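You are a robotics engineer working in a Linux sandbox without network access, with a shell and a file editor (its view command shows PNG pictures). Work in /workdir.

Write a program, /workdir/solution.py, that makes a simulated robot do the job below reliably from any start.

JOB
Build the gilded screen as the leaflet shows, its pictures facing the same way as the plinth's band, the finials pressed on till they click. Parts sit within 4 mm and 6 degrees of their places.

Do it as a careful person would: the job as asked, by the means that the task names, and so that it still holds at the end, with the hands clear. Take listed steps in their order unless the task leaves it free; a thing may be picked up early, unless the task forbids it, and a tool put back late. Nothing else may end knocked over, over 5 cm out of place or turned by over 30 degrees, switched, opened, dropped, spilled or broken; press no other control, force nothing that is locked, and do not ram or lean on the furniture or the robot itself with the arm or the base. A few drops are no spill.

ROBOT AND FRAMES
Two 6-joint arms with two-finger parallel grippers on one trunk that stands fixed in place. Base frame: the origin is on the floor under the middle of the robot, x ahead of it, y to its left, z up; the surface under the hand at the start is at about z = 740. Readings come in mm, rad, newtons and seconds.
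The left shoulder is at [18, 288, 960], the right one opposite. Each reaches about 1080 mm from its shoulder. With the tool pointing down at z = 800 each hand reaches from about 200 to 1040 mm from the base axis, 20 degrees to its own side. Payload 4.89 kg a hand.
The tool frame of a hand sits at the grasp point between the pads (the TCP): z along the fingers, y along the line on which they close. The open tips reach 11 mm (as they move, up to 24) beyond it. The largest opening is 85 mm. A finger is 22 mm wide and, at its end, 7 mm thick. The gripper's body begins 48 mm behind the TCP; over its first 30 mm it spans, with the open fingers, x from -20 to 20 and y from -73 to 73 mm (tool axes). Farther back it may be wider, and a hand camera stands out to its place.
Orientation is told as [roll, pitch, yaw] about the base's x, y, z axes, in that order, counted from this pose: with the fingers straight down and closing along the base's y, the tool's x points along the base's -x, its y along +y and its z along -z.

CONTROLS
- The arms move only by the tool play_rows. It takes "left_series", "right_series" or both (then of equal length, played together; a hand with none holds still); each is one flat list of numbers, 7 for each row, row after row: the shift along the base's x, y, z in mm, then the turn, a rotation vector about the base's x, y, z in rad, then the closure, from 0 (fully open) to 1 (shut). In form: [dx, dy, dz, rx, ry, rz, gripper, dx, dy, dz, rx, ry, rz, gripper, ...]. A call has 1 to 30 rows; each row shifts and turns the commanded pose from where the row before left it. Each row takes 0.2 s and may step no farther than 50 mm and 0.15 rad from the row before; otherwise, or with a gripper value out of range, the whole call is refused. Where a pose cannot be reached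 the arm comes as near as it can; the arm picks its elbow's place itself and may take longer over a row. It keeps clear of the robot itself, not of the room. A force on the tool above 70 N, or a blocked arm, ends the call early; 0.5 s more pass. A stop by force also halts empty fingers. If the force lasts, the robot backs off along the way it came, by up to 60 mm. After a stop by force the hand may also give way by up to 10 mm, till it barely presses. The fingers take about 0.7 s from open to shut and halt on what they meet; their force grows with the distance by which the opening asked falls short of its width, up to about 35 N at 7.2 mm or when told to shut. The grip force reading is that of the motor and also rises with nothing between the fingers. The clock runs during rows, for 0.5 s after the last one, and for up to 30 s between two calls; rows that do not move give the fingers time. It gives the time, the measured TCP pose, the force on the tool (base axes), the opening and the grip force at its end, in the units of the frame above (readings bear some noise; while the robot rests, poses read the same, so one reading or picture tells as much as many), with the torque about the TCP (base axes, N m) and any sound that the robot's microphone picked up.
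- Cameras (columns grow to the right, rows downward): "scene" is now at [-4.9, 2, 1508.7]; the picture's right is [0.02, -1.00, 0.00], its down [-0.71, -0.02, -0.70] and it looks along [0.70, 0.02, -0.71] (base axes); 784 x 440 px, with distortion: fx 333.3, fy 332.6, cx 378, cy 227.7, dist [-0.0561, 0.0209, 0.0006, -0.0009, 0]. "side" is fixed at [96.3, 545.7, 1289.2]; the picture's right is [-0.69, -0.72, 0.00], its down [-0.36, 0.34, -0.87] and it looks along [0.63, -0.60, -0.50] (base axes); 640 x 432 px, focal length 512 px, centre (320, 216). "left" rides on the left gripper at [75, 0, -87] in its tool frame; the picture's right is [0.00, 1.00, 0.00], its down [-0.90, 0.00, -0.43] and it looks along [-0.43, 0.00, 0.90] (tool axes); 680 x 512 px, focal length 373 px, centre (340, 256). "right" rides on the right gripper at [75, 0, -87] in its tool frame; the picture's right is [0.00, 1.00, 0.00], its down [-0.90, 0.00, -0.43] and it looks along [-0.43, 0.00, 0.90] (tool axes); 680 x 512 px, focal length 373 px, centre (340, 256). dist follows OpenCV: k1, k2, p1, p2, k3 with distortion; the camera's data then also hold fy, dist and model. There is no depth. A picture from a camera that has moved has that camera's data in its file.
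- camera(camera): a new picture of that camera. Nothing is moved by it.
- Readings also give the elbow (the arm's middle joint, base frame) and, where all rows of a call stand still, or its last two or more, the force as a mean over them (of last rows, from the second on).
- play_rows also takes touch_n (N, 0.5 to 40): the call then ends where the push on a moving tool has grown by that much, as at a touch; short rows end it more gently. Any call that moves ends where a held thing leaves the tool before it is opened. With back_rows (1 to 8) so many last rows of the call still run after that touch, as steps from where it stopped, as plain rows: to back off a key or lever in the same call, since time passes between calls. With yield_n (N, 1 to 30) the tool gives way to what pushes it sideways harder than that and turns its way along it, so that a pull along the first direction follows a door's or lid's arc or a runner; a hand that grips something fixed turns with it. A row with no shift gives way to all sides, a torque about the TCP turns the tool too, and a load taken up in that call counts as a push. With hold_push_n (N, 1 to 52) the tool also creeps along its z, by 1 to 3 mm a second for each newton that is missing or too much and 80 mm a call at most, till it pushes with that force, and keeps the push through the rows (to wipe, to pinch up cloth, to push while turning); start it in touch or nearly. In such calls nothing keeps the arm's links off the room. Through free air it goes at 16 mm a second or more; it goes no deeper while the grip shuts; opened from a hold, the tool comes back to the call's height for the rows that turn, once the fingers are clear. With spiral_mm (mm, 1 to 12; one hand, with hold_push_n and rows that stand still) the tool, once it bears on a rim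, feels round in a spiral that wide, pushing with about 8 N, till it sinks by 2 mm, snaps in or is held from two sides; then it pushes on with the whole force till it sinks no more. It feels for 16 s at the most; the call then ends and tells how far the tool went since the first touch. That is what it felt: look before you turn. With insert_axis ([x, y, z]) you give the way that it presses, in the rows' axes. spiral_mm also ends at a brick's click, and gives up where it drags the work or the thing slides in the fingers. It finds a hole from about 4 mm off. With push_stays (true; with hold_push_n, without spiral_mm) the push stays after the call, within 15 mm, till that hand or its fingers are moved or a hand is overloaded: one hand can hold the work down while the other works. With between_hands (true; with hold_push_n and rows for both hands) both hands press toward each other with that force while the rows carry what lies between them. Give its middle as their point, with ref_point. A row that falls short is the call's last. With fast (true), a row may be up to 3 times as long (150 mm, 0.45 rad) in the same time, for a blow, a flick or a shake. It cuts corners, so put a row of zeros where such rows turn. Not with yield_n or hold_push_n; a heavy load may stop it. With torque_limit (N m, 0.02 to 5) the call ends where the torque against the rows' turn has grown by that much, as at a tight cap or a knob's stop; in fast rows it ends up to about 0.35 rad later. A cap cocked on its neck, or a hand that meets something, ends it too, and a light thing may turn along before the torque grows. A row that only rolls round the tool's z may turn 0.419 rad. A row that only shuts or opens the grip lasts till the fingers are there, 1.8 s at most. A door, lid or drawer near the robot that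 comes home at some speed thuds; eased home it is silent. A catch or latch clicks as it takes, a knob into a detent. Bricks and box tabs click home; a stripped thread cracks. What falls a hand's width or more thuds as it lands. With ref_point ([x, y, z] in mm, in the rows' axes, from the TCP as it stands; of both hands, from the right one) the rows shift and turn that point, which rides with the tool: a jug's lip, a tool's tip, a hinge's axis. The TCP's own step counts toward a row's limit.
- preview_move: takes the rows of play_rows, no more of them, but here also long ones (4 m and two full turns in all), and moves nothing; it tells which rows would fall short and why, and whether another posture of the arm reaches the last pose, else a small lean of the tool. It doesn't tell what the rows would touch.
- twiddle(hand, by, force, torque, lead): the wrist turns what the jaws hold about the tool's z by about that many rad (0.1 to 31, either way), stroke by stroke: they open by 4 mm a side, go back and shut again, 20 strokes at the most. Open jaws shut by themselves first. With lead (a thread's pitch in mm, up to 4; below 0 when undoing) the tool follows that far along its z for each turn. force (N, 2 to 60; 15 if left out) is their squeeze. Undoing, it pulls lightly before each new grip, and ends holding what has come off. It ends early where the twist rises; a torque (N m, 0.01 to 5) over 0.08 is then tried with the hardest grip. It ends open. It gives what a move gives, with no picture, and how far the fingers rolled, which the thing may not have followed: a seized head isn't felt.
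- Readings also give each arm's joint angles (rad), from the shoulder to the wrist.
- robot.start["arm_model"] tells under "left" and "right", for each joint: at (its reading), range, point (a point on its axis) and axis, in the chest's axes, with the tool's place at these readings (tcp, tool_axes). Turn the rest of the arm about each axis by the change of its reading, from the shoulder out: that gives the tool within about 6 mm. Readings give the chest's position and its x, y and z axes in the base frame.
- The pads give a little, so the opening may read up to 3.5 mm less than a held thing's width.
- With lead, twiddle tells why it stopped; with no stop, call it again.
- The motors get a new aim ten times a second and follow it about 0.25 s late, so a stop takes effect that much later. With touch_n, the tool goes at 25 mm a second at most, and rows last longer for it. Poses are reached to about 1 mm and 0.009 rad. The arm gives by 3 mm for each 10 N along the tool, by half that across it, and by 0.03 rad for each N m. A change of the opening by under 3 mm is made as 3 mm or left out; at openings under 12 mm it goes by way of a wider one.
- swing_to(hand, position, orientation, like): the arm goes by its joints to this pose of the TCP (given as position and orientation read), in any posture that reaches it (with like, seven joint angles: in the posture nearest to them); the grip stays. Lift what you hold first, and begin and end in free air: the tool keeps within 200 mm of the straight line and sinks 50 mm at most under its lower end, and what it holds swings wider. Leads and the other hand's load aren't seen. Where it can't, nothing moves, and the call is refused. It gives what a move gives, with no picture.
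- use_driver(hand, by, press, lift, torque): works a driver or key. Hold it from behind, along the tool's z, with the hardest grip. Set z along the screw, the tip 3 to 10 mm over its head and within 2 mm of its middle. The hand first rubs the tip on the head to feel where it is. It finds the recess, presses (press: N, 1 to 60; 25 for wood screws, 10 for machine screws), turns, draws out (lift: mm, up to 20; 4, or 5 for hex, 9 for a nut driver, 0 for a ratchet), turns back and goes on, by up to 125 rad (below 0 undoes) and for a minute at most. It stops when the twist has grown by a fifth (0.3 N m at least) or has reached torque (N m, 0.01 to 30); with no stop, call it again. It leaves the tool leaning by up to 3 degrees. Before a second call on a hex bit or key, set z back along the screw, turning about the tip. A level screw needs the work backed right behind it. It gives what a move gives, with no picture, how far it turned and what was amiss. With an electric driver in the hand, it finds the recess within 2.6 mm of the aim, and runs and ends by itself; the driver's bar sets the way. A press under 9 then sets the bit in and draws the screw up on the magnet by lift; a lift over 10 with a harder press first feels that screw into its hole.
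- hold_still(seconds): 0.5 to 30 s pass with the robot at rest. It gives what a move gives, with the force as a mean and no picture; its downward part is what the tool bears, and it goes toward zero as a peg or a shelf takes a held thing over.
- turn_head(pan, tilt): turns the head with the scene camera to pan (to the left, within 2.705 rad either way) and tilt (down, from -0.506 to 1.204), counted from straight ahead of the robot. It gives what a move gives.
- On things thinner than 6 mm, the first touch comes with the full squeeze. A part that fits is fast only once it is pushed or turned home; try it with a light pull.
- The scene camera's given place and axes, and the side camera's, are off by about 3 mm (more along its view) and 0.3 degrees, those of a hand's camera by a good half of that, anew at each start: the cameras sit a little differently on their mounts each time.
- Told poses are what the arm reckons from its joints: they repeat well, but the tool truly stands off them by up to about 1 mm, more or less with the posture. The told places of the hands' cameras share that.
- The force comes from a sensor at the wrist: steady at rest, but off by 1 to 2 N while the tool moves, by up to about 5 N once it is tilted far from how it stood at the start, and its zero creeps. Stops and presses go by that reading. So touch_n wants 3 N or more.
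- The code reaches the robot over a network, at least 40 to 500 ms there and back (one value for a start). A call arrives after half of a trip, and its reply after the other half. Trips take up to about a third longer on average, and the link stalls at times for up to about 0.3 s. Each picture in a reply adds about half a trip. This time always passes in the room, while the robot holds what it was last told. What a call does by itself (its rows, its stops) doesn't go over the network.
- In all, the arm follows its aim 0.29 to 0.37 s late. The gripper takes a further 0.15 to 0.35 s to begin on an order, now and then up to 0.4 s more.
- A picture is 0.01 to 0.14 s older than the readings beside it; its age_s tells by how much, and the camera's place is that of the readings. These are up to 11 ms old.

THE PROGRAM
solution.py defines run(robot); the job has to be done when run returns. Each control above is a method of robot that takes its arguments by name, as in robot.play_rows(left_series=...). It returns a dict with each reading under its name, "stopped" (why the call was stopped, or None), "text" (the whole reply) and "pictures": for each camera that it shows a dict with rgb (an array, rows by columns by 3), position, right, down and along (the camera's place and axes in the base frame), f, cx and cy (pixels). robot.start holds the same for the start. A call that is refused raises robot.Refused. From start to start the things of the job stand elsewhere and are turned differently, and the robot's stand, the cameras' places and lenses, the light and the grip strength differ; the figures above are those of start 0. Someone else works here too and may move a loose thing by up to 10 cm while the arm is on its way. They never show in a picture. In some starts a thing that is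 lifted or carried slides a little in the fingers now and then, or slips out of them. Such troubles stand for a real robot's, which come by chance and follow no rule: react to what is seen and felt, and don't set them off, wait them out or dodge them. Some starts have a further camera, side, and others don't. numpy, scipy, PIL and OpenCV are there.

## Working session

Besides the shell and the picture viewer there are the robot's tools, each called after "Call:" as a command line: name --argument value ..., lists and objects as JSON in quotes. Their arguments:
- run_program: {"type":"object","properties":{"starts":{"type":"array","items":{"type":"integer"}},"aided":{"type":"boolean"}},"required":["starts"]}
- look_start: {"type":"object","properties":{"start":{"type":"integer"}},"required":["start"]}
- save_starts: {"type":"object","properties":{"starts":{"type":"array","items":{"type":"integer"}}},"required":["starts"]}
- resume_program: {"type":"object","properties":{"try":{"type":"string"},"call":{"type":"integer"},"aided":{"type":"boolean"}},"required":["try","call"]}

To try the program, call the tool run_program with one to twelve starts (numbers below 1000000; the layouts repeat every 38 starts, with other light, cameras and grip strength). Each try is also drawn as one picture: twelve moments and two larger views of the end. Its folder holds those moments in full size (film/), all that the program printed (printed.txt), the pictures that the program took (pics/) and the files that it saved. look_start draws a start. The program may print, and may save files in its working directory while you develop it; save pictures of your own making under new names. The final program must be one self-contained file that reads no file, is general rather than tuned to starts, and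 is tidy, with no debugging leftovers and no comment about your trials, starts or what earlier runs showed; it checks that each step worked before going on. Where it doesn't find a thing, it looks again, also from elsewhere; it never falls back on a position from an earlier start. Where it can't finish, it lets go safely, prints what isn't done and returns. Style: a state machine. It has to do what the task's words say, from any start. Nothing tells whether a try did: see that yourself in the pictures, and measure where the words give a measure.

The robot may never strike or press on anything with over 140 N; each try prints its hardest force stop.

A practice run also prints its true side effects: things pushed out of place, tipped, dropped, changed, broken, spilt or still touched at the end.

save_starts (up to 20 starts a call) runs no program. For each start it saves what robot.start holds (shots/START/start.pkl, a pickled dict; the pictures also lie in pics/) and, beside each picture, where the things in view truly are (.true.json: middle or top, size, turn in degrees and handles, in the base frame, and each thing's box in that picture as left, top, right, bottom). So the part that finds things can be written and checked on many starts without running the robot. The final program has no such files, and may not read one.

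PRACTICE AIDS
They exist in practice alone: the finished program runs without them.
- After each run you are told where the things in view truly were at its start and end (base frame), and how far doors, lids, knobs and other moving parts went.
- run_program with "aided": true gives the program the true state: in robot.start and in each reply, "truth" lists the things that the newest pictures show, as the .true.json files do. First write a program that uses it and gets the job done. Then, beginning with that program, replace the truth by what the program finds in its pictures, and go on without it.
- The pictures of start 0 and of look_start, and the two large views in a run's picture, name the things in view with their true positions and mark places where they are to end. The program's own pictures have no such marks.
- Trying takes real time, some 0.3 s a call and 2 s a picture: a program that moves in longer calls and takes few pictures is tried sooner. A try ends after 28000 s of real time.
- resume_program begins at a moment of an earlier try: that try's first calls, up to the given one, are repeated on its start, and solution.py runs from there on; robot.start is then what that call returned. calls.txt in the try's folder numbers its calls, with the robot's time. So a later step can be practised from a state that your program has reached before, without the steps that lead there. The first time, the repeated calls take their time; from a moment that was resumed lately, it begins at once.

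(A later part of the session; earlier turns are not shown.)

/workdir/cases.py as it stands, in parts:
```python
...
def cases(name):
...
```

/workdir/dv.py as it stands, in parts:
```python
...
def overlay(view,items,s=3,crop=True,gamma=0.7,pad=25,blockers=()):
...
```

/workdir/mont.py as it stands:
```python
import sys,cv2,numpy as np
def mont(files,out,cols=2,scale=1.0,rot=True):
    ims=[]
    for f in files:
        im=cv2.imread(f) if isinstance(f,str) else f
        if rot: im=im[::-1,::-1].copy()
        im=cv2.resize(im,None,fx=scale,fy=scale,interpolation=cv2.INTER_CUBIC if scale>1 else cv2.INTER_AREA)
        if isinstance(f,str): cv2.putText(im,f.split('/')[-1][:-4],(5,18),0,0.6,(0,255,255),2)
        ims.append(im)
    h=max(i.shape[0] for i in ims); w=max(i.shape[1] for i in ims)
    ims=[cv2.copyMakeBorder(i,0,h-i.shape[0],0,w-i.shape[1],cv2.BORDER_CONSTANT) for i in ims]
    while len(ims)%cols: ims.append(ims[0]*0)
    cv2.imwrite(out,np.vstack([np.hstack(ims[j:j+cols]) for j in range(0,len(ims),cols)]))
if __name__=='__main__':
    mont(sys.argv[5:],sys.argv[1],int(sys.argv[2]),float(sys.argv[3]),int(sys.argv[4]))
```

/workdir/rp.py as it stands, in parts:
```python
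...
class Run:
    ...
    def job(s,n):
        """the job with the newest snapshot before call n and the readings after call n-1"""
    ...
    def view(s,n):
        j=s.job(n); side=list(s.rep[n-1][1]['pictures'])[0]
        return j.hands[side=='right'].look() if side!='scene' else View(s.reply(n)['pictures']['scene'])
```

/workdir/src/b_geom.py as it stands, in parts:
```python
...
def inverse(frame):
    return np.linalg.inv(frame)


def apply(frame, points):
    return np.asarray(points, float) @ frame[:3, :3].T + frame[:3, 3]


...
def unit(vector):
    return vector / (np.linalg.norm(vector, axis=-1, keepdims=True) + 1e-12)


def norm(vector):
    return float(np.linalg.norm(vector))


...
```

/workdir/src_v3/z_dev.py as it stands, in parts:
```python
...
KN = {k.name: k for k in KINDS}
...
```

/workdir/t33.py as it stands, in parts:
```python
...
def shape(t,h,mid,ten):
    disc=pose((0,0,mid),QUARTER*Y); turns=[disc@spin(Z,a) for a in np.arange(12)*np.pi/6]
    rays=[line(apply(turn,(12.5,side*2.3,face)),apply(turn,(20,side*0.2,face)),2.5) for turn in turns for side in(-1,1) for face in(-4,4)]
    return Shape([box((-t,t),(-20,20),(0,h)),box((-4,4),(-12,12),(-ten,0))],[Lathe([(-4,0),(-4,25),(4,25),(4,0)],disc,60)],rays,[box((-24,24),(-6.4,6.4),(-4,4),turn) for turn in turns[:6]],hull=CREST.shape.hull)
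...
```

```bash
cd /workdir && cat src/h_plan.py src/z_dev.py
```

```text
# ------------------------------------------------------------------ choosing grasps

HOVER = 12.0
COST_LIMIT = 12.0


def tight(room):
    """The cost of having only so many mm to spare."""
    return 2 / (1 + room) if room >= 0 else np.inf


def lean_costs(tools):
    """The cost of leaning the tool; one that points upward is ruled out."""
    down = -tools[..., 2, 2]
    return np.where(down > -0.1, 0.6 * np.arccos(np.clip(down, -1, 1)) ** 2, np.inf)


def unlike(options, most):
    """The cheapest of some (cost, leg, ...), no two of them with much the same grasp."""
    kept = []
    for option in sorted((option for option in options if option[0] < np.inf), key=lambda option: option[0]):
        hand, tool = option[1].hand, option[1].grasp.tool
        rivals = [leg.grasp.tool for _, leg, *_ in kept if leg.hand is hand]
        if len(rivals) < most and all(apart(tool, rival) > 30 or norm((tool - rival)[:3, 3]) > 12 for rival in rivals):
            kept.append(option)
    return kept


class Leg:
    """One hand's share in moving a part: its grasp, and how far it opens to take the part.

    A hand that gets the part from the other one meets it at the part's pose meeting.
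    """

    def __init__(self, hand, grasp, opening=None, meeting=None):
        self.hand, self.grasp, self.opening, self.meeting = hand, grasp, opening, meeting


class Plan:
    """How a part gets into a slot.

    legs:  the hands that hold it in turn
    twin:  the turn with which the part goes into its seat; None if it is only laid down elsewhere
    sink:  how far above the seat it is let go
    """

    def __init__(self, cost, part, slot, legs, twin, sink):
        self.cost, self.part, self.slot, self.legs = cost, part, slot, legs
        self.twin, self.sink = twin, sink


class Planner:
    """Weighs the ways to bring one part into one slot."""

    def __init__(self, hands, scene, part, slot):
        self.hands, self.scene, self.part, self.slot = hands, scene, part, slot
        self.kind, self.obstacles = part.kind, scene.obstacles(part)
        self.rest, self.seat = scene.settled(part), scene.jig @ slot.seat
        self.tools = np.array([grasp.tool for grasp in self.kind.grasps])
        self.costs = np.array([grasp.cost for grasp in self.kind.grasps])
        self.pick_costs = self.costs + lean_costs(self.rest @ self.tools)

    def seat_costs(self, tools):
        """The cost of each tool's lean at the seat, and of a camera that sees the joint from too high."""
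        tools = self.seat @ tools
        sight = tools[..., :3, :3] @ CAMERA + tools[..., :3, 3] - apply(self.scene.jig, self.slot.joint)
        return lean_costs(tools) + 0.8 * np.maximum(unit(sight)[..., 2] - 0.5, 0)

    def take(self, hand, grasp):
        """The cost of picking the part up with a grasp, and the leg that does it."""
        tool, around = self.rest @ grasp.tool, self.obstacles + placed(self.rest, self.kind.shape.hull)
        room = hand.room(tool, grasp.width, self.obstacles)
        if room >= 0 and hand.room(raised(tool, 40), grasp.width, self.obstacles) >= 0:
            for extra, cost in ((22, 0), (14, 0.4), (9, 1.0)):
                opening = min(grasp.width + extra, WIDEST)
                way = hand.least_room([back(tool, far) for far in (0, 12, STANDOFF, CLEAR)], opening, around)
                if way >= 0:
                    cost += hand.stretch(back(tool, STANDOFF)) + hand.wariness(tool)
                    return cost + tight(room) + tight(way), Leg(hand, grasp, opening)
        return np.inf, None

    def put(self, hand, grasp, twin):
        """The cost of setting the part in with a grasp, and how far it then has to sink by itself."""
        tool, top = self.seat @ twin @ grasp.tool, self.kind.stroke + HOVER
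        opening = min(grasp.width + RELEASE, WIDEST)
        if hand.room(raised(tool, top), grasp.width, self.obstacles) < 0:
            return np.inf, None
        for sink in range(0, self.kind.sinks + 1, 2):
            low = raised(tool, sink)
            if hand.room(low, opening, self.obstacles) >= (1 if sink else 0):
                down = [raised(tool, height) for height in np.linspace(sink, top, 5)]
                away = [back(low, far) for far in (0, 15, STANDOFF, CLEAR)]
                seated = self.obstacles + placed(self.seat, self.kind.shape.hull)
                room = min(hand.least_room(down, grasp.width, self.obstacles), hand.least_room(away, opening, seated))
                return 0.06 * sink + 2 * tight(room) + hand.stretch(raised(tool, top)), sink
        return np.inf, None

    def direct(self, limit):
        """The best plan under a cost limit by which one hand takes the part and sets it in, or None."""
        twins, best = self.kind.twins, None
        costs = self.pick_costs[:, None] + self.seat_costs(np.array(twins) @ self.tools[:, None])
        for index in np.argsort(costs.min(1)):
            if costs[index].min() + 0.6 >= limit:
                break
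            for hand in self.hands:
                taking, leg = self.take(hand, self.kind.grasps[index])
                for turn in np.argsort(costs[index]):
                    cost = costs[index, turn] + taking
                    if cost + 0.6 >= limit:
                        break
                    putting, sink = self.put(hand, leg.grasp, twins[turn])
                    if cost + putting < limit:
                        limit = cost + putting
                        best = Plan(limit, self.part, self.slot, [leg], twins[turn], sink)
        return best

    def from_hand(self, hand):
        """The best plan for the part as a hand now holds it, or None."""
        leg, plans = Leg(hand, Grasp(inverse(hand.grip), hand.opening, 0)), []
        for twin in self.kind.twins:
            cost, sink = self.put(hand, leg.grasp, twin)
            cost += self.seat_costs(twin @ leg.grasp.tool)
            if cost < np.inf:
                plans.append(Plan(cost, self.part, self.slot, [leg], twin, sink))
        return min(plans, key=lambda plan: plan.cost) if plans else self.relay([(0, [leg])])

    def starts(self):
        """Some good ways to pick the part up, as (cost, legs), the best first."""
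        options = [(cost + taking, leg)
                   for grasp, cost in zip(self.kind.grasps, self.pick_costs) if cost < 9
                   for hand in self.hands for taking, leg in [self.take(hand, grasp)]]
        return [(cost, [leg]) for cost, leg in unlike(options, 12)]

    def aside(self):
        """A plan that only takes the part out of a tight spot, or None."""
        return next((Plan(cost, self.part, self.slot, legs, None, 0) for cost, legs in self.starts), None)

    def relay(self, starts):
        """The best plan that goes on from one of some (cost, legs) with one or two hand-overs, or None."""
        if not starts or self.kind is FINIAL:
            return None
        options = [(cost + putting, Leg(hand, grasp), sink)
                   for grasp, cost in zip(self.kind.grasps, self.costs + self.seat_costs(self.tools)) if cost < 4
                   for hand in self.hands for putting, sink in [self.put(hand, grasp, UPRIGHT)]]
        ends = [(cost, leg.hand, Grasp(inverse(twin) @ leg.grasp.tool, leg.grasp.width, 0), twin, sink)
                for cost, leg, sink in unlike(options, 20) for twin in self.kind.twins]
        return self.last_pass(starts, ends) or self.last_pass(self.middle_pass(starts), ends)

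    def middle_pass(self, starts):
        """Some good ways to go on from the best starts with a hand-over, as (cost, legs)."""
        grasps = [grasp for grasp in self.kind.grasps if grasp.cost < 2.3]
        options = [(cost + grasp.cost + passing, leg, legs)
                   for cost, legs in starts[:3] for grasp in grasps[::1 + len(grasps) // 400]
                   for passing, leg in [self.pass_on(legs[-1], grasp)]]
        return [(cost, legs + [leg]) for cost, leg, legs in unlike(options, 20)]

    def last_pass(self, starts, ends):
        """The best plan that joins a start to a grasp that can set the part in, or None."""
        pairs = [(first + last, legs, grasp, twin, sink) for first, legs in starts
                 for last, hand, grasp, twin, sink in ends if hand is not legs[-1].hand]
        best = None
        for cost, legs, grasp, twin, sink in sorted(pairs, key=lambda pair: pair[0]):
            if best and cost + 1 >= best.cost:
                break
            passing, leg = self.pass_on(legs[-1], grasp)
            if cost + passing < (best.cost if best else np.inf):
                best = Plan(cost + passing, self.part, self.slot, legs + [leg], twin, sink)
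        return best

    def pass_on(self, giver, grasp):
        """The cost of passing the part to a grasp of the other hand, and the leg of that hand."""
        taker, room = Leg(giver.hand.other, grasp, min(grasp.width + 18, WIDEST)), np.inf
        for mover, opening, holder in ((taker, taker.opening, giver), (giver, giver.grasp.width + RELEASE, taker)):
            holding = gripper_boxes(holder.grasp.tool, holder.grasp.width)
            for far in (0, 15, STANDOFF, CLEAR):
                moving = gripper_boxes(back(mover.grasp.tool, far), opening)
                room = min(room, gaps(moving, holding).min() - HAND_GAP)
                if room < 0 or gaps(moving, self.kind.shape.hull).min() < 2:
                    return np.inf, None
        for meeting in self.meetings(giver, taker):
            if all(self.meeting_room(meeting, *legs) >= 0 for legs in ((taker, giver), (giver, taker))):
                taker.meeting = meeting
                return 1 + 3 * tight(room), taker
        return np.inf, None

    def meetings(self, *legs):
        """Poses of the part over the board at which each hand comes from its own side, the best first."""
        left, right = (apply(leg.grasp.tool, (20, 0, -200)) for leg in sorted(legs, key=lambda leg: leg.hand.side))
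        frame = facing(self.kind.centre, unit(left - right), self.kind.centre - (left + right) / 2)
        x, _, z = self.scene.jig[:3, 3]
        for height, dip, yaw, roll in itertools.product((130, 210, 290), (0.4, 0, 0.9, 1.4), (0, 0.4, -0.4),
                                                        (0, 0.4, -0.4)):
            place = (np.clip(x - 110, 520, 620), 0, z + height)
            turn = spin(Z, yaw) @ spin(Y, -dip) @ spin(X, roll) @ facing(0 * X, Y, -Z)
            yield pose(place) @ turn @ inverse(frame)

    def meeting_room(self, meeting, mover, holder):
        """How many mm one hand has to spare where it meets the other, and on its way there."""
        tools = [back(meeting @ mover.grasp.tool, far) for far in (0, CLEAR)]
        other = holder.hand.boxes(meeting @ holder.grasp.tool, holder.grasp.width)
        room = mover.hand.least_room(tools, WIDEST, self.obstacles) - 12
        if room < 0:
            return room
        arms = [solid for tool in tools for solid in mover.hand.arm.boxes(tool)]
        return min(room, gaps(arms, other).min() - 20, gaps(placed(meeting, self.kind.shape.hull), self.obstacles).min() - 20)


def best_plan(planners):
    """The plan for the first slot that has one, given each slot's planners; else one that moves a part aside."""
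    for rivals in planners:
        plan = None
        for planner in rivals:
            plan = planner.direct(plan.cost if plan else COST_LIMIT) or plan
        for planner in rivals:
            plan = plan or planner.relay(planner.starts)
        if plan:
            return plan
    return next(filter(None, (planner.aside() for rivals in planners for planner in rivals)), None)


def resting_pose(hand, scene):
    """A pose of the tool at which its part lies on a free spot, steadily if that can be."""
    kind, obstacles = hand.part.kind, scene.obstacles()
    steady = [rest.frame @ twin @ inverse(hand.grip) for rest in kind.rests if not rest.holder for twin in kind.twins]
    turns = sorted(steady, key=lambda tool: tool[2, 2])[:2] + [facing(0 * X, -Z, Y), facing(0 * X, unit(X - Z), Y)]
    for turn, spot, yaw in itertools.product(turns, scene.free_spots()[:20], (0, 1, -1, 2, -2, 3, -3, 4)):
        tool = pose(spot, yaw * np.pi / 4 * Z) @ pose(turn=turn[:3, :3])
        tips = corners(placed(tool, finger_boxes(hand.opening)))
        tool = raised(tool, spot[2] - np.vstack([apply(tool @ hand.grip, kind.shape.points), tips])[:, 2].min())
        above = raised(tool, 20)
        if min(hand.least_room([above, back(above, CLEAR)], WIDEST, obstacles), gaps(hand.load(above), obstacles).min()) > 12:
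            return tool
    raise Trouble('there is no free spot')


def pressing_pose(hands, point, depth, obstacles):
    """The hand and pose with which one shut finger's end best presses a point down by depth."""
    options = []
    for hand, lean, yaw in itertools.product(hands, (0, 0.15, 0.3), np.arange(4) * QUARTER):
        along = np.sin(lean) * unit((point - hand.arm.base) * (1, 1, 0)) - np.cos(lean) * Z
        tool = facing(point, along, heading(yaw)) @ pose((0, -3.75, -finger_tip(0)))
        room = hand.least_room([raised(tool, STANDOFF), tool, raised(tool, -depth)], 0, obstacles)
        options.append((min(room, 10) - 10 * lean - abs(hand.arm.twist(tool)), hand, tool, room))
    _, hand, tool, room = max(options, key=lambda option: option[0])
    if room < -2:
        raise Trouble('no hand can come down on the part')
    return hand, tool


# ---- development layer: log, snapshots, recorder
import pickle, time, base64, traceback, sys
LOG = []
def log(*a): LOG.append(' '.join(str(np.round(x, 1 if np.ndim(x) else 2).tolist()).replace(', ', ' ') if isinstance(x, (np.ndarray, float, np.floating)) else str(x) for x in a))
def rel(a, b):
    d = inverse(a) @ b
    return np.r_[d[:3, 3], np.degrees(Rotation.from_matrix(d[:3, :3]).as_rotvec())]
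class Recorder:
    def __init__(self, robot):
        self.robot, self.start, self.Refused, self.replies, self.n, self.now = robot, robot.start, robot.Refused, [], 0, 0
    def __getattr__(self, name):
        def call(**kw):
            self.n += 1
            try: r = getattr(self.robot, name)(**kw)
            except self.Refused as e:
                self.replies.append(('refused', str(e))); log('   #%d REFUSED' % self.n, name, e); raise
            rec = dict(r)
            if rec.get('pictures'): rec['pictures'] = {k: {a: b for a, b in p.items() if a != 'rgb'} for k, p in rec['pictures'].items()}
            self.replies.append((name, rec)); self.now = r.get('time_s', self.now)
            if name == 'play_rows':
                side = 'left' if 'left_series' in kw else 'right'; rows = np.reshape(kw[side + '_series'], (-1, 7))
                extra = {k: v for k, v in kw.items() if 'series' not in k}
                log('   #%d' % self.n, side[0], len(rows), 'rows', rows[:, :3].sum(0), extra or '', '->', np.array(r[side + '_position']), 'F', np.array(r[side + '_wrist_force']), 'w', r[side + '_width'], (r['stopped'] or '').replace('the force on the tool changed by as much as was asked', 'touch').split('; the commanded pose')[0],
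                    {k: r[k] for k in r if 'sound' in k or 'heard' in k} or '')
            else: log('   #%d' % self.n, name, kw)
            return r
        return call
KN = {k.name: k for k in KINDS}
def snapshot(job):
    s = job.scene
    return dict(jig=s.jig, holders=s.holders, leaflet=s.leaflet, parts=[(p.kind.name, p.pose, p.holder, p.quality) for p in s.parts],
                filled=[[x.filled for x in st] for st in s.steps], hands=[(h.correction, h.neutral, h.asked) for h in job.hands], surveys=job.surveys,
                model=job.link.readings['arm_model'], readings={k: v for k, v in job.link.readings.items() if k not in ('pictures', 'truth')})
def restore(job, d):
    s = job.scene = Scene(d['jig']); s.holders, s.leaflet = d['holders'], d['leaflet']
    s.parts = [Part(KN[n], *a) for n, *a in d['parts']]
    for st, f in zip(s.steps, d['filled']):
        for x, y in zip(st, f): x.filled = x.done = y
    for h, (c, n, a) in zip(job.hands, d['hands']): h.correction, h.neutral, h.asked = c, n, a
    job.surveys = d['surveys']
def traced(cls, name, after):
    f = getattr(cls, name)
    def g(self, *a, **k):
        before = copy.copy(a[0].pose) if name == 'follow' else None
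        t = time.process_time(); r = f(self, *a, **k); after(self, a, r, before, time.process_time() - t); return r
    setattr(cls, name, g)
traced(Scene, 'follow', lambda s, a, r, b, t: log('  follow', a[0].kind.name, r, 'q', a[0].quality, rel(b, a[0].pose)))
traced(Scene, 'measure', lambda s, a, r, b, t: log('  measure', len(a[0]), 'q', r[2], 'off', min((rel(r[1] @ w, r[0]) * np.r_[np.diag(w)[:3], np.diag(w)[:3]].round() for w in (a[1].kind.twins if a[1].kind is not FINIAL else [UPRIGHT])), key=lambda d: np.abs(d[3:]).sum()) if a[1].kind is not FINIAL else np.r_[r[0][:3, 3] - r[1][:3, 3], np.degrees(r[0][:2, 2])], 'moved', rel(a[2], r[0]), 'anchor', rel(s.jig @ a[1].seat, r[1])[:2], 'jig', rel(np.eye(4), s.jig)[[0, 1, 2, 5]], '%.0fs' % t))
_lo = lock_on
def lock_on(v, b):
    c = v.camera; r = _lo(v, b)
    if not r or norm((v.camera - c)[:3, 3]) > 3.5: log('  lock', r, (v.camera - c)[:3, 3])
    return r
traced(Scene, 'search', lambda s, a, r, b, t: log('  search', a[0].name, a[1][0].fallen if a[1] else '', [(apply(inverse(s.jig), p.centre).round().tolist(), round(float(p.quality), 2)) for p in s.parts if p.kind is a[0]], '%.0fs' % t))
_bp = best_polish
def best_polish(*a):
    r = _bp(*a)
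    if not a[3]: log('  inhand q', r[1], rel(a[1], r[0]))
    return r
_ps = paint_share
def paint_share(*a):
    r = _ps(*a)
    if sys._getframe(1).f_code.co_name in ('check', 'follow'): log('  paint', float(r))
    return r
_fp = find_plinth
def find_plinth(v):
    r = _fp(v); log('  plinth', r[1], r[0][:3, 3] if r[0] is not None else ''); return r
class Stop(Exception): pass
def run(robot):
    rec = Recorder(robot); snaps = {}; t0 = time.time()
    if RESUME:
        d = pickle.loads(base64.b64decode(RESUME)); rec.start = dict(d['readings'], **robot.start)
    job = Job(rec); said = []
    if RESUME: restore(job, d)
    def wrap(state):
        f = getattr(job, state.name.lower())
        def g():
            log(state.name, 'call', rec.n, 't', rec.now, 'real', round(time.time() - t0))
            if state is State.CHOOSE:
                snaps[rec.n] = copy.deepcopy(snapshot(job))
                if len(job.scene.built()) >= STOP_AT: raise Stop
            try: r = f()
            except Trouble as e:
                log('  TROUBLE', e); said.append(state.name[:3] + ':' + (job.plan.slot.kind.name[:4] if job.plan else '')); raise
            if state in (State.CHOOSE, State.REPLAN) and job.plan and r in (State.APPROACH, State.CARRY, State.HAND_OVER):
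                p = job.plan; log('  plan', p.slot.kind.name, p.slot.seat[1, 3], 'cost', p.cost, 'sink', p.sink, 'from', apply(inverse(job.scene.jig), p.part.centre), [(l.hand.side, l.grasp.width, l.opening, l.grasp.tool[:3, 3].round(1).tolist(), l.grasp.tool[:3, 2].round(2).tolist()) for l in p.legs])
            return r
        setattr(job, state.name.lower(), g)
    for state in State:
        if state is not State.DONE: wrap(state)
    global print
    say = print; print = lambda *a: log('  PRINT', *a)
    try:
        job.run(State.CHOOSE if RESUME else State.PREPARE)
    except Stop:
        if 'experiment' in globals():
            try: experiment(job)
            except Exception: log(traceback.format_exc()); said.append('EXC')
    except Exception:
        log(traceback.format_exc()); said.append('EXC')
    print = say
    open('log.txt', 'w').write('\n'.join(LOG) + '\n'); pickle.dump(dict(snaps=snaps, replies=rec.replies, start={k: v for k, v in rec.start.items()}, resume=RESUME), open('rec.pkl', 'wb'))
    say('built', len(job.scene.built()) if job.scene else 0, 'calls', rec.n, 't', round(rec.now), 'real', round(time.time() - t0), 'cpu', round(time.process_time()), 'MB', __import__('resource').getrusage(0).ru_maxrss // 1024, *said[:12])
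```

```bash
cd /workdir && cat src/j_job.py
```

```text
# ------------------------------------------------------------------ the job

class State(enum.Enum):
    PREPARE = 'calibrate the hand cameras and clear the view'
    LOCATE = 'find the jig from afar'
    SURVEY = 'look over the whole table'
    SEARCH = 'look round for a part that is not where it was'
    CHOOSE = 'pick the next slot, its part and the grasp'
    APPROACH = 'come near the part and see where it lies'
    GRASP = 'take the part and lift it'
    HAND_OVER = 'pass the part to the other hand'
    REPLAN = 'plan anew for the part as it is held'
    CARRY = 'bring the part over its slot'
    ALIGN = 'line the part up by sight'
    INSERT = 'lower the part by touch'
    SNAP = 'push the finial on till it clicks'
    RELEASE = 'let go and draw back'
    CHECK = 'see whether the part sits'
    PRESS = 'press the part home with a finger tip'
    RECOVER = 'get clear after a trouble'
    SET_DOWN = 'lay the part down on a free spot'
    FINISH = 'take the hands away'
    DONE = 'done'


MOST_TROUBLES = 14
MOST_SURVEYS = 4
HEAD_TURNS = ((0, 0.79), (0.35, 0.7), (-0.35, 0.7), (0, 0.55))


class Job:
    """The state machine: each state is a method that returns the next state."""

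    def __init__(self, robot):
        self.link = Link(robot)
        self.hands = [Hand(side, self.link) for side in ('left', 'right')]
        self.hands[0].other, self.hands[1].other = self.hands[::-1]
        self.scene = None
        self.plan = None
        self.seat = None
        self.lost_at = None
        self.surveys = self.troubles = self.presses = 0

    def run(self, state=State.PREPARE):
        while state is not State.DONE:
            try:
                state = getattr(self, state.name.lower())()
            except Trouble as trouble:
                print(f'While trying to {state.value}: {trouble}.')
                self.troubles += 1
                if state is State.FINISH:
                    break
                state = State.FINISH if self.troubles > MOST_TROUBLES + 3 else State.RECOVER
        steps = self.scene.steps if self.scene else leaflet_steps()
        left = [slot.kind.name for step in steps for slot in step if not slot.done]
        print('Not done: ' + ', '.join(left) + '.' if left else 'The screen is built.')

    @property
    def hand(self):
        """The hand that holds the part of the plan, or is to take it."""
        return self.plan.legs[0].hand

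    def park(self, *hands):
        for hand in hands:
            if apart(hand.tool, hand.home) > 20:
                hand.travel(hand.home, self.scene.obstacles())

    # Finding things

    def overview(self):
        return View(self.link.call('camera', camera='scene')['pictures']['scene'])

    def look_from(self, targets):
        """Takes a picture of each (point, direction of sight, distance) with the hand that does it best."""
        shots, obstacles, tours = [], self.scene.obstacles(), {hand: [] for hand in self.hands}
        for target, sight, distance in targets:
            offers = [(cost + norm(hand.arm.base - target) / 500, tool, hand) for hand in self.hands
                      for cost, tool in itertools.islice(hand.viewpoints(
                          target, distance, obstacles, lambda eye: 4 * angle_between(unit(target - eye), sight),
                          hand.home), 1)]
            if offers:
                _, tool, hand = min(offers, key=lambda offer: offer[0])
                tours[hand].append(tool)
        self.park(*self.hands)
        for hand, tools in tours.items():
            while tools:
                tools.sort(key=lambda tool: apart(tool, hand.tool))
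                if hand.visit([(0, tools.pop(0))], obstacles):
                    shots.append((hand, hand.look()))
            self.park(hand)
        return shots

    def prepare(self):
        for hand in self.hands:
            hand.calibrate()
            hand.goes(hand.home, [UNSEEN])
        return State.LOCATE

    def locate(self):
        for pan, tilt in HEAD_TURNS:
            self.link.call('turn_head', pan=pan, tilt=tilt)
            view = self.overview()
            jig, quality = find_plinth(view)
            if quality > 0.35:
                self.scene = self.scene or Scene(jig)
                self.scene.jig = jig
                self.scene.find_leaflet([view])
                return State.SURVEY
        raise Trouble('the plinth is nowhere to be seen')

    def survey(self):
        scene, turn = self.scene, heading(0.9 * self.surveys * (-1) ** self.surveys)
        self.surveys += 1
        shots = self.look_from([(apply(scene.jig, (x, y, BOARD_TOP)), np.sin(lean) * turn - np.cos(lean) * Z, 300)
                                for x, lean in ((-140, 0.37), (-10, 0.6), (100, 0.15))
                                for y in (-330, -150, 30, 210, 390)])
        views = [view for _, view in shots]
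        if not scene.find_jig(views):
            return State.LOCATE if self.surveys < MOST_SURVEYS else State.FINISH
        for hand in self.hands:
            own = [view for owner, view in shots if owner is hand]
            hand.neutral = scene.board_tint(own, hand.neutral)
            for view in own:
                view.neutral = hand.neutral
        scene.find_leaflet(views + [self.overview()])
        scene.take_stock(views, scene.ground())
        return State.SURVEY if self.surveys < 2 and any(map(scene.missing, KINDS)) else State.CHOOSE

    def search(self):
        middle = apply(inverse(self.scene.jig), self.lost_at) * (1, 1, 0) + BOARD_TOP * Z
        shots = self.look_from([(apply(self.scene.jig, middle + 50 * heading(turn)),
                                 unit(-0.5 * heading(turn) - Z), 280) for turn in np.pi / 4 + np.arange(4) * QUARTER])
        self.scene.take_stock([view for _, view in shots], self.scene.ground(middle, (170, 170)))
        return State.SURVEY if any(map(self.scene.missing, KINDS)) and not self.surveys else State.CHOOSE

    def lose(self, place):
        """Notes that the part of the plan has to be found again, about at this place."""
        print(f'Looking for the {self.plan.part.kind.name} again.')
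        if self.plan.part in self.scene.parts:
            self.scene.parts.remove(self.plan.part)
        self.lost_at, self.plan = place, None
        self.troubles += 1
        return State.SEARCH

    # Taking a part

    def choose(self):
        scene, self.plan, self.presses = self.scene, None, 0
        slots = scene.next_slots()
        if not slots or self.troubles > MOST_TROUBLES:
            return State.FINISH
        parts = [part for part in scene.parts if part.kind in [slot.kind for slot in slots]]
        middle = np.mean([part.centre for part in parts] or [0 * X], 0)
        slots.sort(key=lambda slot: -norm(apply(scene.jig, slot.joint) - middle))
        self.plan = best_plan([[Planner(self.hands, scene, part, slot) for part in parts if part.kind is slot.kind]
                               for slot in slots])
        if self.plan:
            return State.APPROACH
        return State.SURVEY if self.surveys < MOST_SURVEYS else State.FINISH

    def approach(self):
        scene, hand, part, legs = self.scene, self.hand, self.plan.part, self.plan.legs
        grasp, planned, views = legs[0].grasp, part.pose, []
        hand.tried.append(part.pose @ grasp.tool)
        self.park(hand.other)
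        for close in (False, True):
            standoff = back(part.pose @ grasp.tool, STANDOFF)
            if close:
                hand.travel(standoff, scene.obstacles(), legs[0].opening)
            elif not hand.visit(self.side_views(part, standoff), scene.obstacles()):
                continue
            views.append(hand.look())
            if not scene.follow(part, views, 1.2 if len(views) > 1 else 3, 1.2):
                return self.lose(part.centre)
            if part.kind.moved(planned, part.pose) > 3:
                cost, leg = Planner(self.hands, scene, part, self.plan.slot).take(hand, grasp)
                if cost == np.inf:
                    self.troubles += 1
                    return State.CHOOSE
                legs[0] = leg
        hand.asked = legs[0].opening
        return State.GRASP

    def side_views(self, part, standoff):
        """Poses from which the hand sees a part from another side than at its standoff."""
        marks, in_way = apply(part.pose, part.kind.shape.points[::10]), self.scene.solids(part)
        own, face = unit(part.centre - apply(standoff, CAMERA)), part.pose[:3, 0]

        def cost(eye):
            sight = unit(part.centre - eye)
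            return (4 * hidden(eye, marks, in_way).mean() + 3 * max(sight @ own - 0.5, 0) + 2 * (sight[2] + 0.75) ** 2
                    - 0.5 * sight[0] - (sight @ face if part.holder else 0))

        return self.hand.viewpoints(part.centre, 150 + 0.8 * part.kind.radius, self.scene.obstacles(), cost, standoff)

    def grasp(self):
        hand, part, grasp = self.hand, self.plan.part, self.plan.legs[0].grasp
        hand.seize(part, grasp)
        self.scene.parts.remove(part)
        hand.move(raised(hand.tool, 40), step=8)
        return self.onward()

    def onward(self):
        if self.plan.twin is None:
            return State.SET_DOWN
        return State.HAND_OVER if len(self.plan.legs) > 1 else State.CARRY

    def has_slid(self):
        """Whether the part lies so differently in the fingers that the plan may not hold."""
        return self.plan.part.kind.moved(inverse(self.plan.legs[0].grasp.tool), self.hand.grip) > 7

    def hand_over(self):
        giver, leg, part = self.hand, self.plan.legs[1], self.plan.part
        taker, kind, obstacles = leg.hand, part.kind, self.scene.obstacles()
        self.park(taker)
        giver.travel(leg.meeting @ inverse(giver.grip), obstacles)
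        taker.travel(back(leg.meeting @ leg.grasp.tool, CLEAR), obstacles, leg.opening)
        views = [taker.look(), giver.look()]
        held, quality = best_polish(kind, giver.tool @ giver.grip, views, [], [kind.slack(1), kind.slack(3)],
                                    giver.tool)
        if quality < 0.4:
            raise Trouble(f'the {kind.name} is not to be seen in the fingers')
        part.pose = giver.regrip(held)
        if self.has_slid():
            return State.REPLAN
        taker.seize(part, leg.grasp)
        self.plan.legs.pop(0)
        giver.let_go()
        self.park(giver)
        return self.onward()

    def replan(self):
        plan = Planner(self.hands, self.scene, self.plan.part, self.plan.slot).from_hand(self.hand)
        if plan is None:
            return State.SET_DOWN
        self.plan = plan
        return self.onward()

    # Setting a part in

    def tool_at(self, height):
        """The pose of the tool that holds the part so far above its seat."""
        return raised(self.seat @ self.plan.twin, height) @ inverse(self.hand.grip)

    def carry(self):
        slot = self.plan.slot
        self.seat = self.scene.jig @ slot.seat
        above = self.tool_at(slot.kind.stroke + HOVER)
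        self.hand.travel(shifted(above, -slot.kind.peek * self.seat[:3, 0]), self.scene.obstacles())
        self.post_watcher(self.hand, self.tool_at(self.plan.sink))
        return State.ALIGN

    def post_watcher(self, hand, low):
        """Brings the idle hand's camera to where it sees the joint, clear of the hand on its way down to low."""
        scene, slot = self.scene, self.plan.slot
        joint = apply(scene.jig, slot.joint)
        swept = hand.body() + hand.boxes(low, WIDEST) + hand.boxes(back(low, CLEAR), WIDEST)
        in_way = gripper_boxes(hand.tool, hand.opening) + scene.solids(slot)
        held = corners(placed(raised(self.seat, slot.kind.stroke + HOVER), slot.kind.shape.hull))
        marks = np.vstack([held[held[:, 2] < joint[2] + 60], joint + lattice((X, 12, 12), (Y, 12, 12)) + Z])
        own = unit(joint - apply(hand.tool, CAMERA))

        def cost(eye):
            sight = unit(joint - eye)
            return (4 * hidden(eye, marks, in_way).mean() + 2 * (sight @ own) ** 2 + 1.5 * sight[1] ** 2
                    + 2 * (sight[2] + 0.5) ** 2)

        places = hand.other.viewpoints(joint + 5 * Z, max(200, 1.9 * slot.kind.radius), scene.obstacles() + swept,
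                                       cost, hand.other.home)
        if not hand.other.visit(places, scene.obstacles()):
            self.park(hand.other)

    def views_of_slot(self):
        joint = apply(self.scene.jig, self.plan.slot.joint)
        return [hand.look() for hand in (self.hand, self.hand.other) if norm(hand.tool[:3, 3] - joint) < 300]

    def align(self):
        hand, slot = self.hand, self.plan.slot
        kind = slot.kind
        for _ in range(6):
            views = self.views_of_slot()
            held, self.seat, quality = self.scene.measure(
                views, slot, hand.tool @ hand.grip, [kind.slack(1), kind.slack(3)], hand.tool)
            if quality < 0.4:
                raise Trouble(f'the {kind.name} is not to be seen in the fingers')
            held = hand.regrip(held)
            if self.has_slid():
                return State.REPLAN
            goal = self.tool_at(kind.stroke + 4)
            miss = np.linalg.norm(apply(goal @ hand.grip, kind.sole) - apply(held, kind.sole), axis=1).max()
            hand.aim(goal)
            if miss < 2.5:
                return State.INSERT
        raise Trouble(f'the {kind.name} could not be lined up')

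    def insert(self):
        hand, kind, sink = self.hand, self.plan.slot.kind, self.plan.sink
        self.link.heard.clear()
        if hand.feel(raised(hand.tool, -10), 5, step=1) > 1.5:
            raise Trouble(f'the {kind.name} did not go in')
        if kind.stroke > sink + 20:
            hand.feel(self.tool_at(sink + 5), 8)
        low = self.tool_at(sink)[2, 3]
        hand.feel(raised(hand.tool, low - hand.tool[2, 3] - (0 if sink else 5)), 5, step=1)
        if hand.tool[2, 3] > low + (6 if kind is FINIAL else 4.5):
            raise Trouble(f'the {kind.name} stuck on its way down')
        return State.SNAP if kind is FINIAL else State.RELEASE

    def snap(self):
        for force in (20, 30):
            if not self.link.clicked():
                self.hand.feel(raised(self.hand.tool, -14), force, step=1)
        return State.RELEASE

    def release(self):
        self.plan.slot.filled = True
        self.hand.let_go(self.plan.legs[0].grasp.width)
        return State.CHECK

    def check(self):
        scene, slot, part = self.scene, self.plan.slot, self.plan.part
        kind, views = slot.kind, self.views_of_slot()
        found, self.seat, quality = scene.measure(
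            views, slot, self.seat @ self.plan.twin,
            [[1, 1, 3, 0.02, 0.02, 0.02], [1, 1, kind.stroke / 2, 0.02, 0.02, 0.02]])
        offset = apply(found, kind.centre) - apply(self.seat @ self.plan.twin, kind.centre)
        if quality < 0.4 or paint_share(kind, found, views, scene.solids(slot)) < 0.4:
            slot.filled = False
            return self.lose(self.seat[:3, 3])
        part.pose = found
        upright = angle_between(found[:3, 2], self.plan.twin[:3, 2]) < np.radians(6)
        if norm(offset[:2]) < 4 and upright:
            if offset[2] < 3.5 and (kind is not FINIAL or self.link.clicked()):
                slot.done, self.troubles, self.surveys = True, 0, 0
                self.hand.tried, self.hand.other.tried = [], []
                return State.CHOOSE
            if self.presses < 2:
                return State.PRESS
        print(f'The {kind.name} does not sit; taking it again.')
        slot.filled, part.holder = False, []
        scene.parts.append(part)
        self.troubles += 1
        return State.CHOOSE

    def press(self):
        scene, slot, part = self.scene, self.plan.slot, self.plan.part
        self.presses += 1
        top = apply(part.pose, part.kind.centre)
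        top[2] = corners(part.hull)[:, 2].max()
        depth = min(part.pose[2, 3] - self.seat[2, 3], 25)
        hand, tool = pressing_pose(self.hands, top, depth, scene.obstacles(slot))
        self.plan.legs[0].hand = hand
        hand.travel(raised(tool, STANDOFF), scene.obstacles() + part.hull, 0)
        self.post_watcher(hand, raised(tool, -depth))
        hand.feel(raised(tool, -depth - 5), 8, step=2)
        for force in (25, 40) if part.kind is FINIAL else (14,):
            if not self.link.clicked():
                hand.feel(raised(hand.tool, -18), force, step=1)
        hand.move(raised(tool, STANDOFF), step=8)
        hand.spread(WIDEST, scene.obstacles() + part.hull)
        return State.CHECK

    # Troubles

    def recover(self):
        if self.scene is None:
            return State.LOCATE if self.troubles < 3 else State.DONE
        if self.plan is None:
            return State.CHOOSE
        hand, slot, part = self.hand, self.plan.slot, self.plan.part
        if not hand.other.part and hand.other.asked == 0:
            hand.other.let_go(WIDEST)
        if part in self.scene.parts:
            if gaps(placed(hand.tool, finger_boxes(hand.opening)), part.hull).min() < 15:
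                hand.let_go(self.plan.legs[0].opening - RELEASE)
            return State.CHOOSE
        self.seat = self.scene.jig @ slot.seat
        held = hand.tool @ hand.grip
        near = self.plan.twin is not None and norm((apply(held, part.kind.centre) - self.seat[:3, 3])[:2]) < 25
        if not hand.part:
            hand.let_go(hand.opening if slot.filled else self.plan.legs[0].grasp.width)
            slot.filled = near or slot.filled
            return State.CHECK if slot.filled else self.lose(held[:3, 3])
        if near:
            hand.move(raised(hand.tool, max(self.tool_at(slot.kind.stroke + HOVER)[2, 3] - hand.tool[2, 3], 0)), step=5)
        return State.SET_DOWN if self.troubles % 3 == 0 or self.troubles > MOST_TROUBLES else State.REPLAN

    def set_down(self):
        hand, part = self.hand, self.plan.part
        tool = resting_pose(hand, self.scene)
        hand.travel(raised(tool, 20), self.scene.obstacles())
        hand.feel(raised(tool, -12), 4, step=1.5)
        place = apply(hand.tool @ hand.grip, part.kind.centre)
        hand.let_go()
        return self.lose(place)

    def finish(self):
        for hand in self.hands:
            if hand.part:
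                hand.feel(raised(hand.tool, self.scene.jig[2, 3] + TABLE_TOP - hand.tool[2, 3]), 4)
                hand.let_go()
        self.park(*self.hands)
        return State.DONE


def run(robot):
    Job(robot).run()
```

```bash
cd /workdir && cat t48.py t45.py cases.py rp.py dv.py | head -200; ls runs | tail -30
```

```text
from cases import *
import rp as RP
ims=[]
for name,n in [a.split(':') for a in sys.argv[1:]]:
    r,cs=cases(name); c=[c for c in cs if c[1][0]==int(n)][0]
    s,a,tw=setup(r,c); del RP.LOG[:]
    views=a[0]; f,seat,q=s.measure(*a); print(name,' '.join(RP.LOG)[:230]); k=a[1].kind
    for v in views:
        im=overlay(v,[(k.shape,f)],s=3,pad=40,blockers=s.solids(a[1]))
        if im.size: sc=min(400/im.shape[0],600/im.shape[1]); im=cv2.resize(im,None,fx=sc,fy=sc); im=np.pad(im,((0,400-im.shape[0]),(0,600-im.shape[1]),(0,0))); ims.append(im)
        print('  paint',paint_share(k,f,[v],s.solids(a[1])),np.round(v.neutral,2),'tint',np.median(sample(v.tint,v.project(apply(f,k.paints[0][1])))-v.neutral,0).round(2),v.eye.round())
ims+=[0*ims[0]]*(len(ims)%2)
cv2.imwrite('v/o.png',np.vstack([np.hstack(ims[i:i+2]) for i in range(0,len(ims),2)]))
from cases import *
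import rp as RP
name=sys.argv[1]; lo,hi=int(sys.argv[2]),int(sys.argv[3]); 
r,cs=cases(name)
for c in cs:
    if not lo<=c[1][0]<=hi: continue
    s,a,tw=setup(r,c); del RP.LOG[:]
    s.measure(*a); print(c[0][:2],c[2][0].name[:5],c[1][0],' '.join(RP.LOG)[:230]); print('      old',c[3][:130])
"""measure() cases from a recorded run's log"""
from rp import *
import re,ast
def cases(name):
    r=Run(name); out=[]; state=None; cams=[]; plan=None
    for l in open(r.dir+'/log.txt'):
        if l[0].isupper(): state=l.split()[0]; cams=[]
        m=re.match(r'   #(\d+) (\w+)',l)
        if m: cams=cams+[int(m[1])] if m[2]=='camera' else []
        m=re.match(r'  plan (.*) (-?[\d.]+) cost .*?\] (\[\(.*)',l)
        if m:
            leg=ast.literal_eval(m[3])[-1]; k=KN[m[1]]
            if leg[2] is not None:
                plan=(k,float(m[2]),leg[0],[g for g in k.grasps if abs(g.width-leg[1])<.1 and np.abs(g.tool[:3,3]-leg[3]).max()<.11 and np.abs(g.tool[:3,2]-leg[4]).max()<.011])
        if l.startswith('  measure') and plan: out.append((state,cams,plan,l.strip())); cams=[]
    return r,out
def setup(r,c):
    state,cams,(k,y,side,gs),line=c
    j=r.job(cams[0]); s=j.scene; hand=j.hands[side=='right']
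    slot=[x for st in s.steps for x in st if x.kind is k and abs(x.seat[1,3]-y)<1][0]; seat=s.jig@slot.seat
    views=[r.view(n) for n in cams]
    _,g,tw=min(((apart(pose(turn=(hand.tool@inverse(g.tool))[:3,:3]),pose(turn=(seat@tw)[:3,:3])),g,tw) for g in gs for tw in k.twins),key=lambda e:e[0])
    if state=='ALIGN': return s,(views,slot,hand.tool@inverse(g.tool),[k.slack(1),k.slack(3)],hand.tool),tw
    slot.filled=True
    return s,(views,slot,seat@tw,[[1,1,3,.02,.02,.02],[1,1,k.stroke/2,.02,.02,.02]]),tw
"""offline access to a recorded run"""
from dv import *
STOP_AT=99; RESUME=None
exec(compile(open('/workdir/src/z_dev.py').read(),'z_dev.py','exec'))
class Run:
    def __init__(s,name):
        s.dir=glob.glob(f'/workdir/runs/{name}*')[0] if not os.path.isdir(f'/workdir/runs/{name}') else f'/workdir/runs/{name}'
        s.R=pickle.load(open(s.dir+'/rec.pkl','rb')); s.rep=s.R['replies']
        files=[f for f in sorted(glob.glob(s.dir+'/pics/*.png')) if not os.path.basename(f).startswith('000_')]
        cams=[i+1 for i,(n,r) in enumerate(s.rep) if n=='camera']; s.files=dict(zip(cams,files[-len(cams):]))
    def reply(s,n):
        name,r=s.rep[n-1]; r=copy.deepcopy(r)
        if name=='camera':
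            for p in r['pictures'].values(): p['rgb']=cv2.imread(s.files[n])[:,:,::-1].copy()
        return r
    def job(s,n):
        """the job with the newest snapshot before call n and the readings after call n-1"""
        class Rob:
            start=dict(s.R['start']); Refused=ZeroDivisionError
            def __getattr__(r,name):
                def call(**k):
                    r.n+=1; assert s.rep[r.n-1][0]==name,(r.n,name,s.rep[r.n-1][0]); return s.reply(r.n)
                return call
        rob=Rob(); rob.n=n-1; j=Job(rob); ks=[k for k in s.R['snaps'] if k<n]
        if ks: restore(j,s.R['snaps'][max(ks)])
        for name,r in s.rep[:n-1]:
            if name!='refused': j.link.readings.update(r)
        return j
    def view(s,n):
        j=s.job(n); side=list(s.rep[n-1][1]['pictures'])[0]
        return j.hands[side=='right'].look() if side!='scene' else View(s.reply(n)['pictures']['scene'])
"""dev helpers: load the sources, draw overlays"""
import pickle,glob,json,os,sys,time
for f in sorted(glob.glob('/workdir/src/[a-y]_*.py')): exec(compile(open(f).read(),f,'exec'))
from mont import mont
_vi=View.__init__
def _v(s,p,*a,**k): _vi(s,p,*a,**k); s.rgb=p['rgb']
View.__init__=_v
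def pic(path):
    if path.endswith('.pkl'):
        r=pickle.load(open(path,'rb')); return r['pictures'][list(r['pictures'])[0]]
    p=json.load(open(path[:-4]+'.json')); p['rgb']=cv2.imread(path)[:,:,::-1].copy(); return p
def overlay(view,items,s=3,crop=True,gamma=0.7,pad=25,blockers=()):
    im=(np.power(view.rgb[:,:,::-1]/255.,gamma)*255).astype(np.uint8)
    im=cv2.resize(im,None,fx=s,fy=s,interpolation=cv2.INTER_CUBIC); allp=[]
    for sh,fr in items:
        pts,n=view.outline(sh,fr,blockers); px=view.project(apply(fr,pts)); allp.append(px)
        for u in px: cv2.circle(im,(int((u[0]*s-.5)*16),int((u[1]*s-.5)*16)),14,(255,255,0),-1,cv2.LINE_AA,4)
    allp=np.vstack(allp)
    if crop and len(allp):
        a=np.maximum(allp.min(0)-pad,0)*s; b=(allp.max(0)+pad)*s
        im=im[int(a[1]):int(b[1]),int(a[0]):int(b[0])]
    return im
import dev
def rp(v): return dict(position=v.eye,right=v.camera[:3,0],down=v.camera[:3,1],along=v.camera[:3,2],f=v.focal[0],cx=340,cy=256,rgb=v.rgb)
def toolpose(r,side): return pose(r[side+'_position'],Rotation.from_euler('xyz',r[side+'_orientation']).as_matrix()@np.diag([-1.,1,-1]))
def rct(v,F,o,u,w,ru,rv,s,gamma=0.6,grid=10): return dev.rect(rp(v),apply(F,o),F[:3,:3]@u,F[:3,:3]@w,ru,rv,s,gamma,grid)
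006_start3
006_start37
006_start4
006_start5
006_start6
006_start7
007_start0
008_start0
009_start0
010_start0
011_start0
012_start0
013_start0
014_start0
016_start1
016_start10
016_start2
016_start5
016_start6
016_start7
016_start8
016_start9
017_start11
017_start12
017_start14
017_start15
017_start16
017_start17
017_start18
017_start19
```

```bash
cd /workdir && cat > t49.py <<'E'
from cases import *
# find views which see picture panels from behind, in any run
ims=[]
for name in ['017_start11','017_start12','017_start15','017_start16','017_start18']:
    r,cs=cases(name)
    for c in cs:
        if c[0]!='CHECK' or 'panel' not in c[2][0].name: continue
        j=r.job(c[1][0]); 
        for n in c[1]:
            v=r.view(n); e=apply(inverse(j.scene.jig),v.eye)
            if e[0]>30:
                print(name,n,c[2][0].name,e.round())
                if len(ims)<6: ims.append(cv2.resize(v.rgb[:,:,::-1],None,fx=.8,fy=.8))
print(len(ims))
ims+=[0*ims[0]]*(len(ims)%2)
cv2.imwrite('v/o.png',np.vstack([np.hstack(ims[i:i+2]) for i in range(0,len(ims),2)]))
E
OMP_NUM_THREADS=1 python t49.py
```

```text
0Traceback (most recent call last):
  File "/workdir/t49.py", line 15, in <module>
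    ims+=[0*ims[0]]*(len(ims)%2)
            ~~~^^^
IndexError: list index out of range
```

```bash
cd /workdir && cat > t49.py <<'E'
from cases import *
ims=[]; best={}
for name in ['017_start11','017_start12','017_start14','017_start15','017_start16','017_start18','017_start19']:
    r=Run(name)
    ks=sorted(r.R['snaps']); d=r.R['snaps'][ks[0]]
    for n in r.files:
        p=r.rep[n-1][1]['pictures']; side=list(p)[0]
        if side=='scene': continue
        k=[k for k in ks if k<n]; d=r.R['snaps'][max(k) if k else ks[0]]
        p=p[side]; eye=np.array(p['position'])
        for nm,P,h,q in d['parts']:
            if 'panel' not in nm: continue
            c=apply(P,KN[nm].centre); s=unit(eye-c)
            if s@P[:3,0]>0.3 and -s@np.array(p['along'])>0.8:
                sc=s@P[:3,0]/norm(eye-c)
                if sc>best.get(nm,(0,))[0]: best[nm]=(sc,name,n,P)
for nm,(sc,name,n,P) in best.items():
    print(nm,sc,name,n); r=Run(name); v=r.view(n)
    im=overlay(v,[(KN[nm].shape,P)],s=3,pad=40); s=min(400/im.shape[0],600/im.shape[1]); im=cv2.resize(im,None,fx=s,fy=s); ims.append(np.pad(im,((0,400-im.shape[0]),(0,600-im.shape[1]),(0,0))))
ims+=[0*ims[0]]*(len(ims)%2)
cv2.imwrite('v/o.png',np.vstack([np.hstack(ims[i:i+2]) for i in range(0,len(ims),2)]))
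E
OMP_NUM_THREADS=1 python t49.py
```

```text
green panel 0.004741348387017175 017_start14 526
olive panel 0.0018176142923218394 017_start14 558
lily panel 0.003729211968234284 017_start18 158
```

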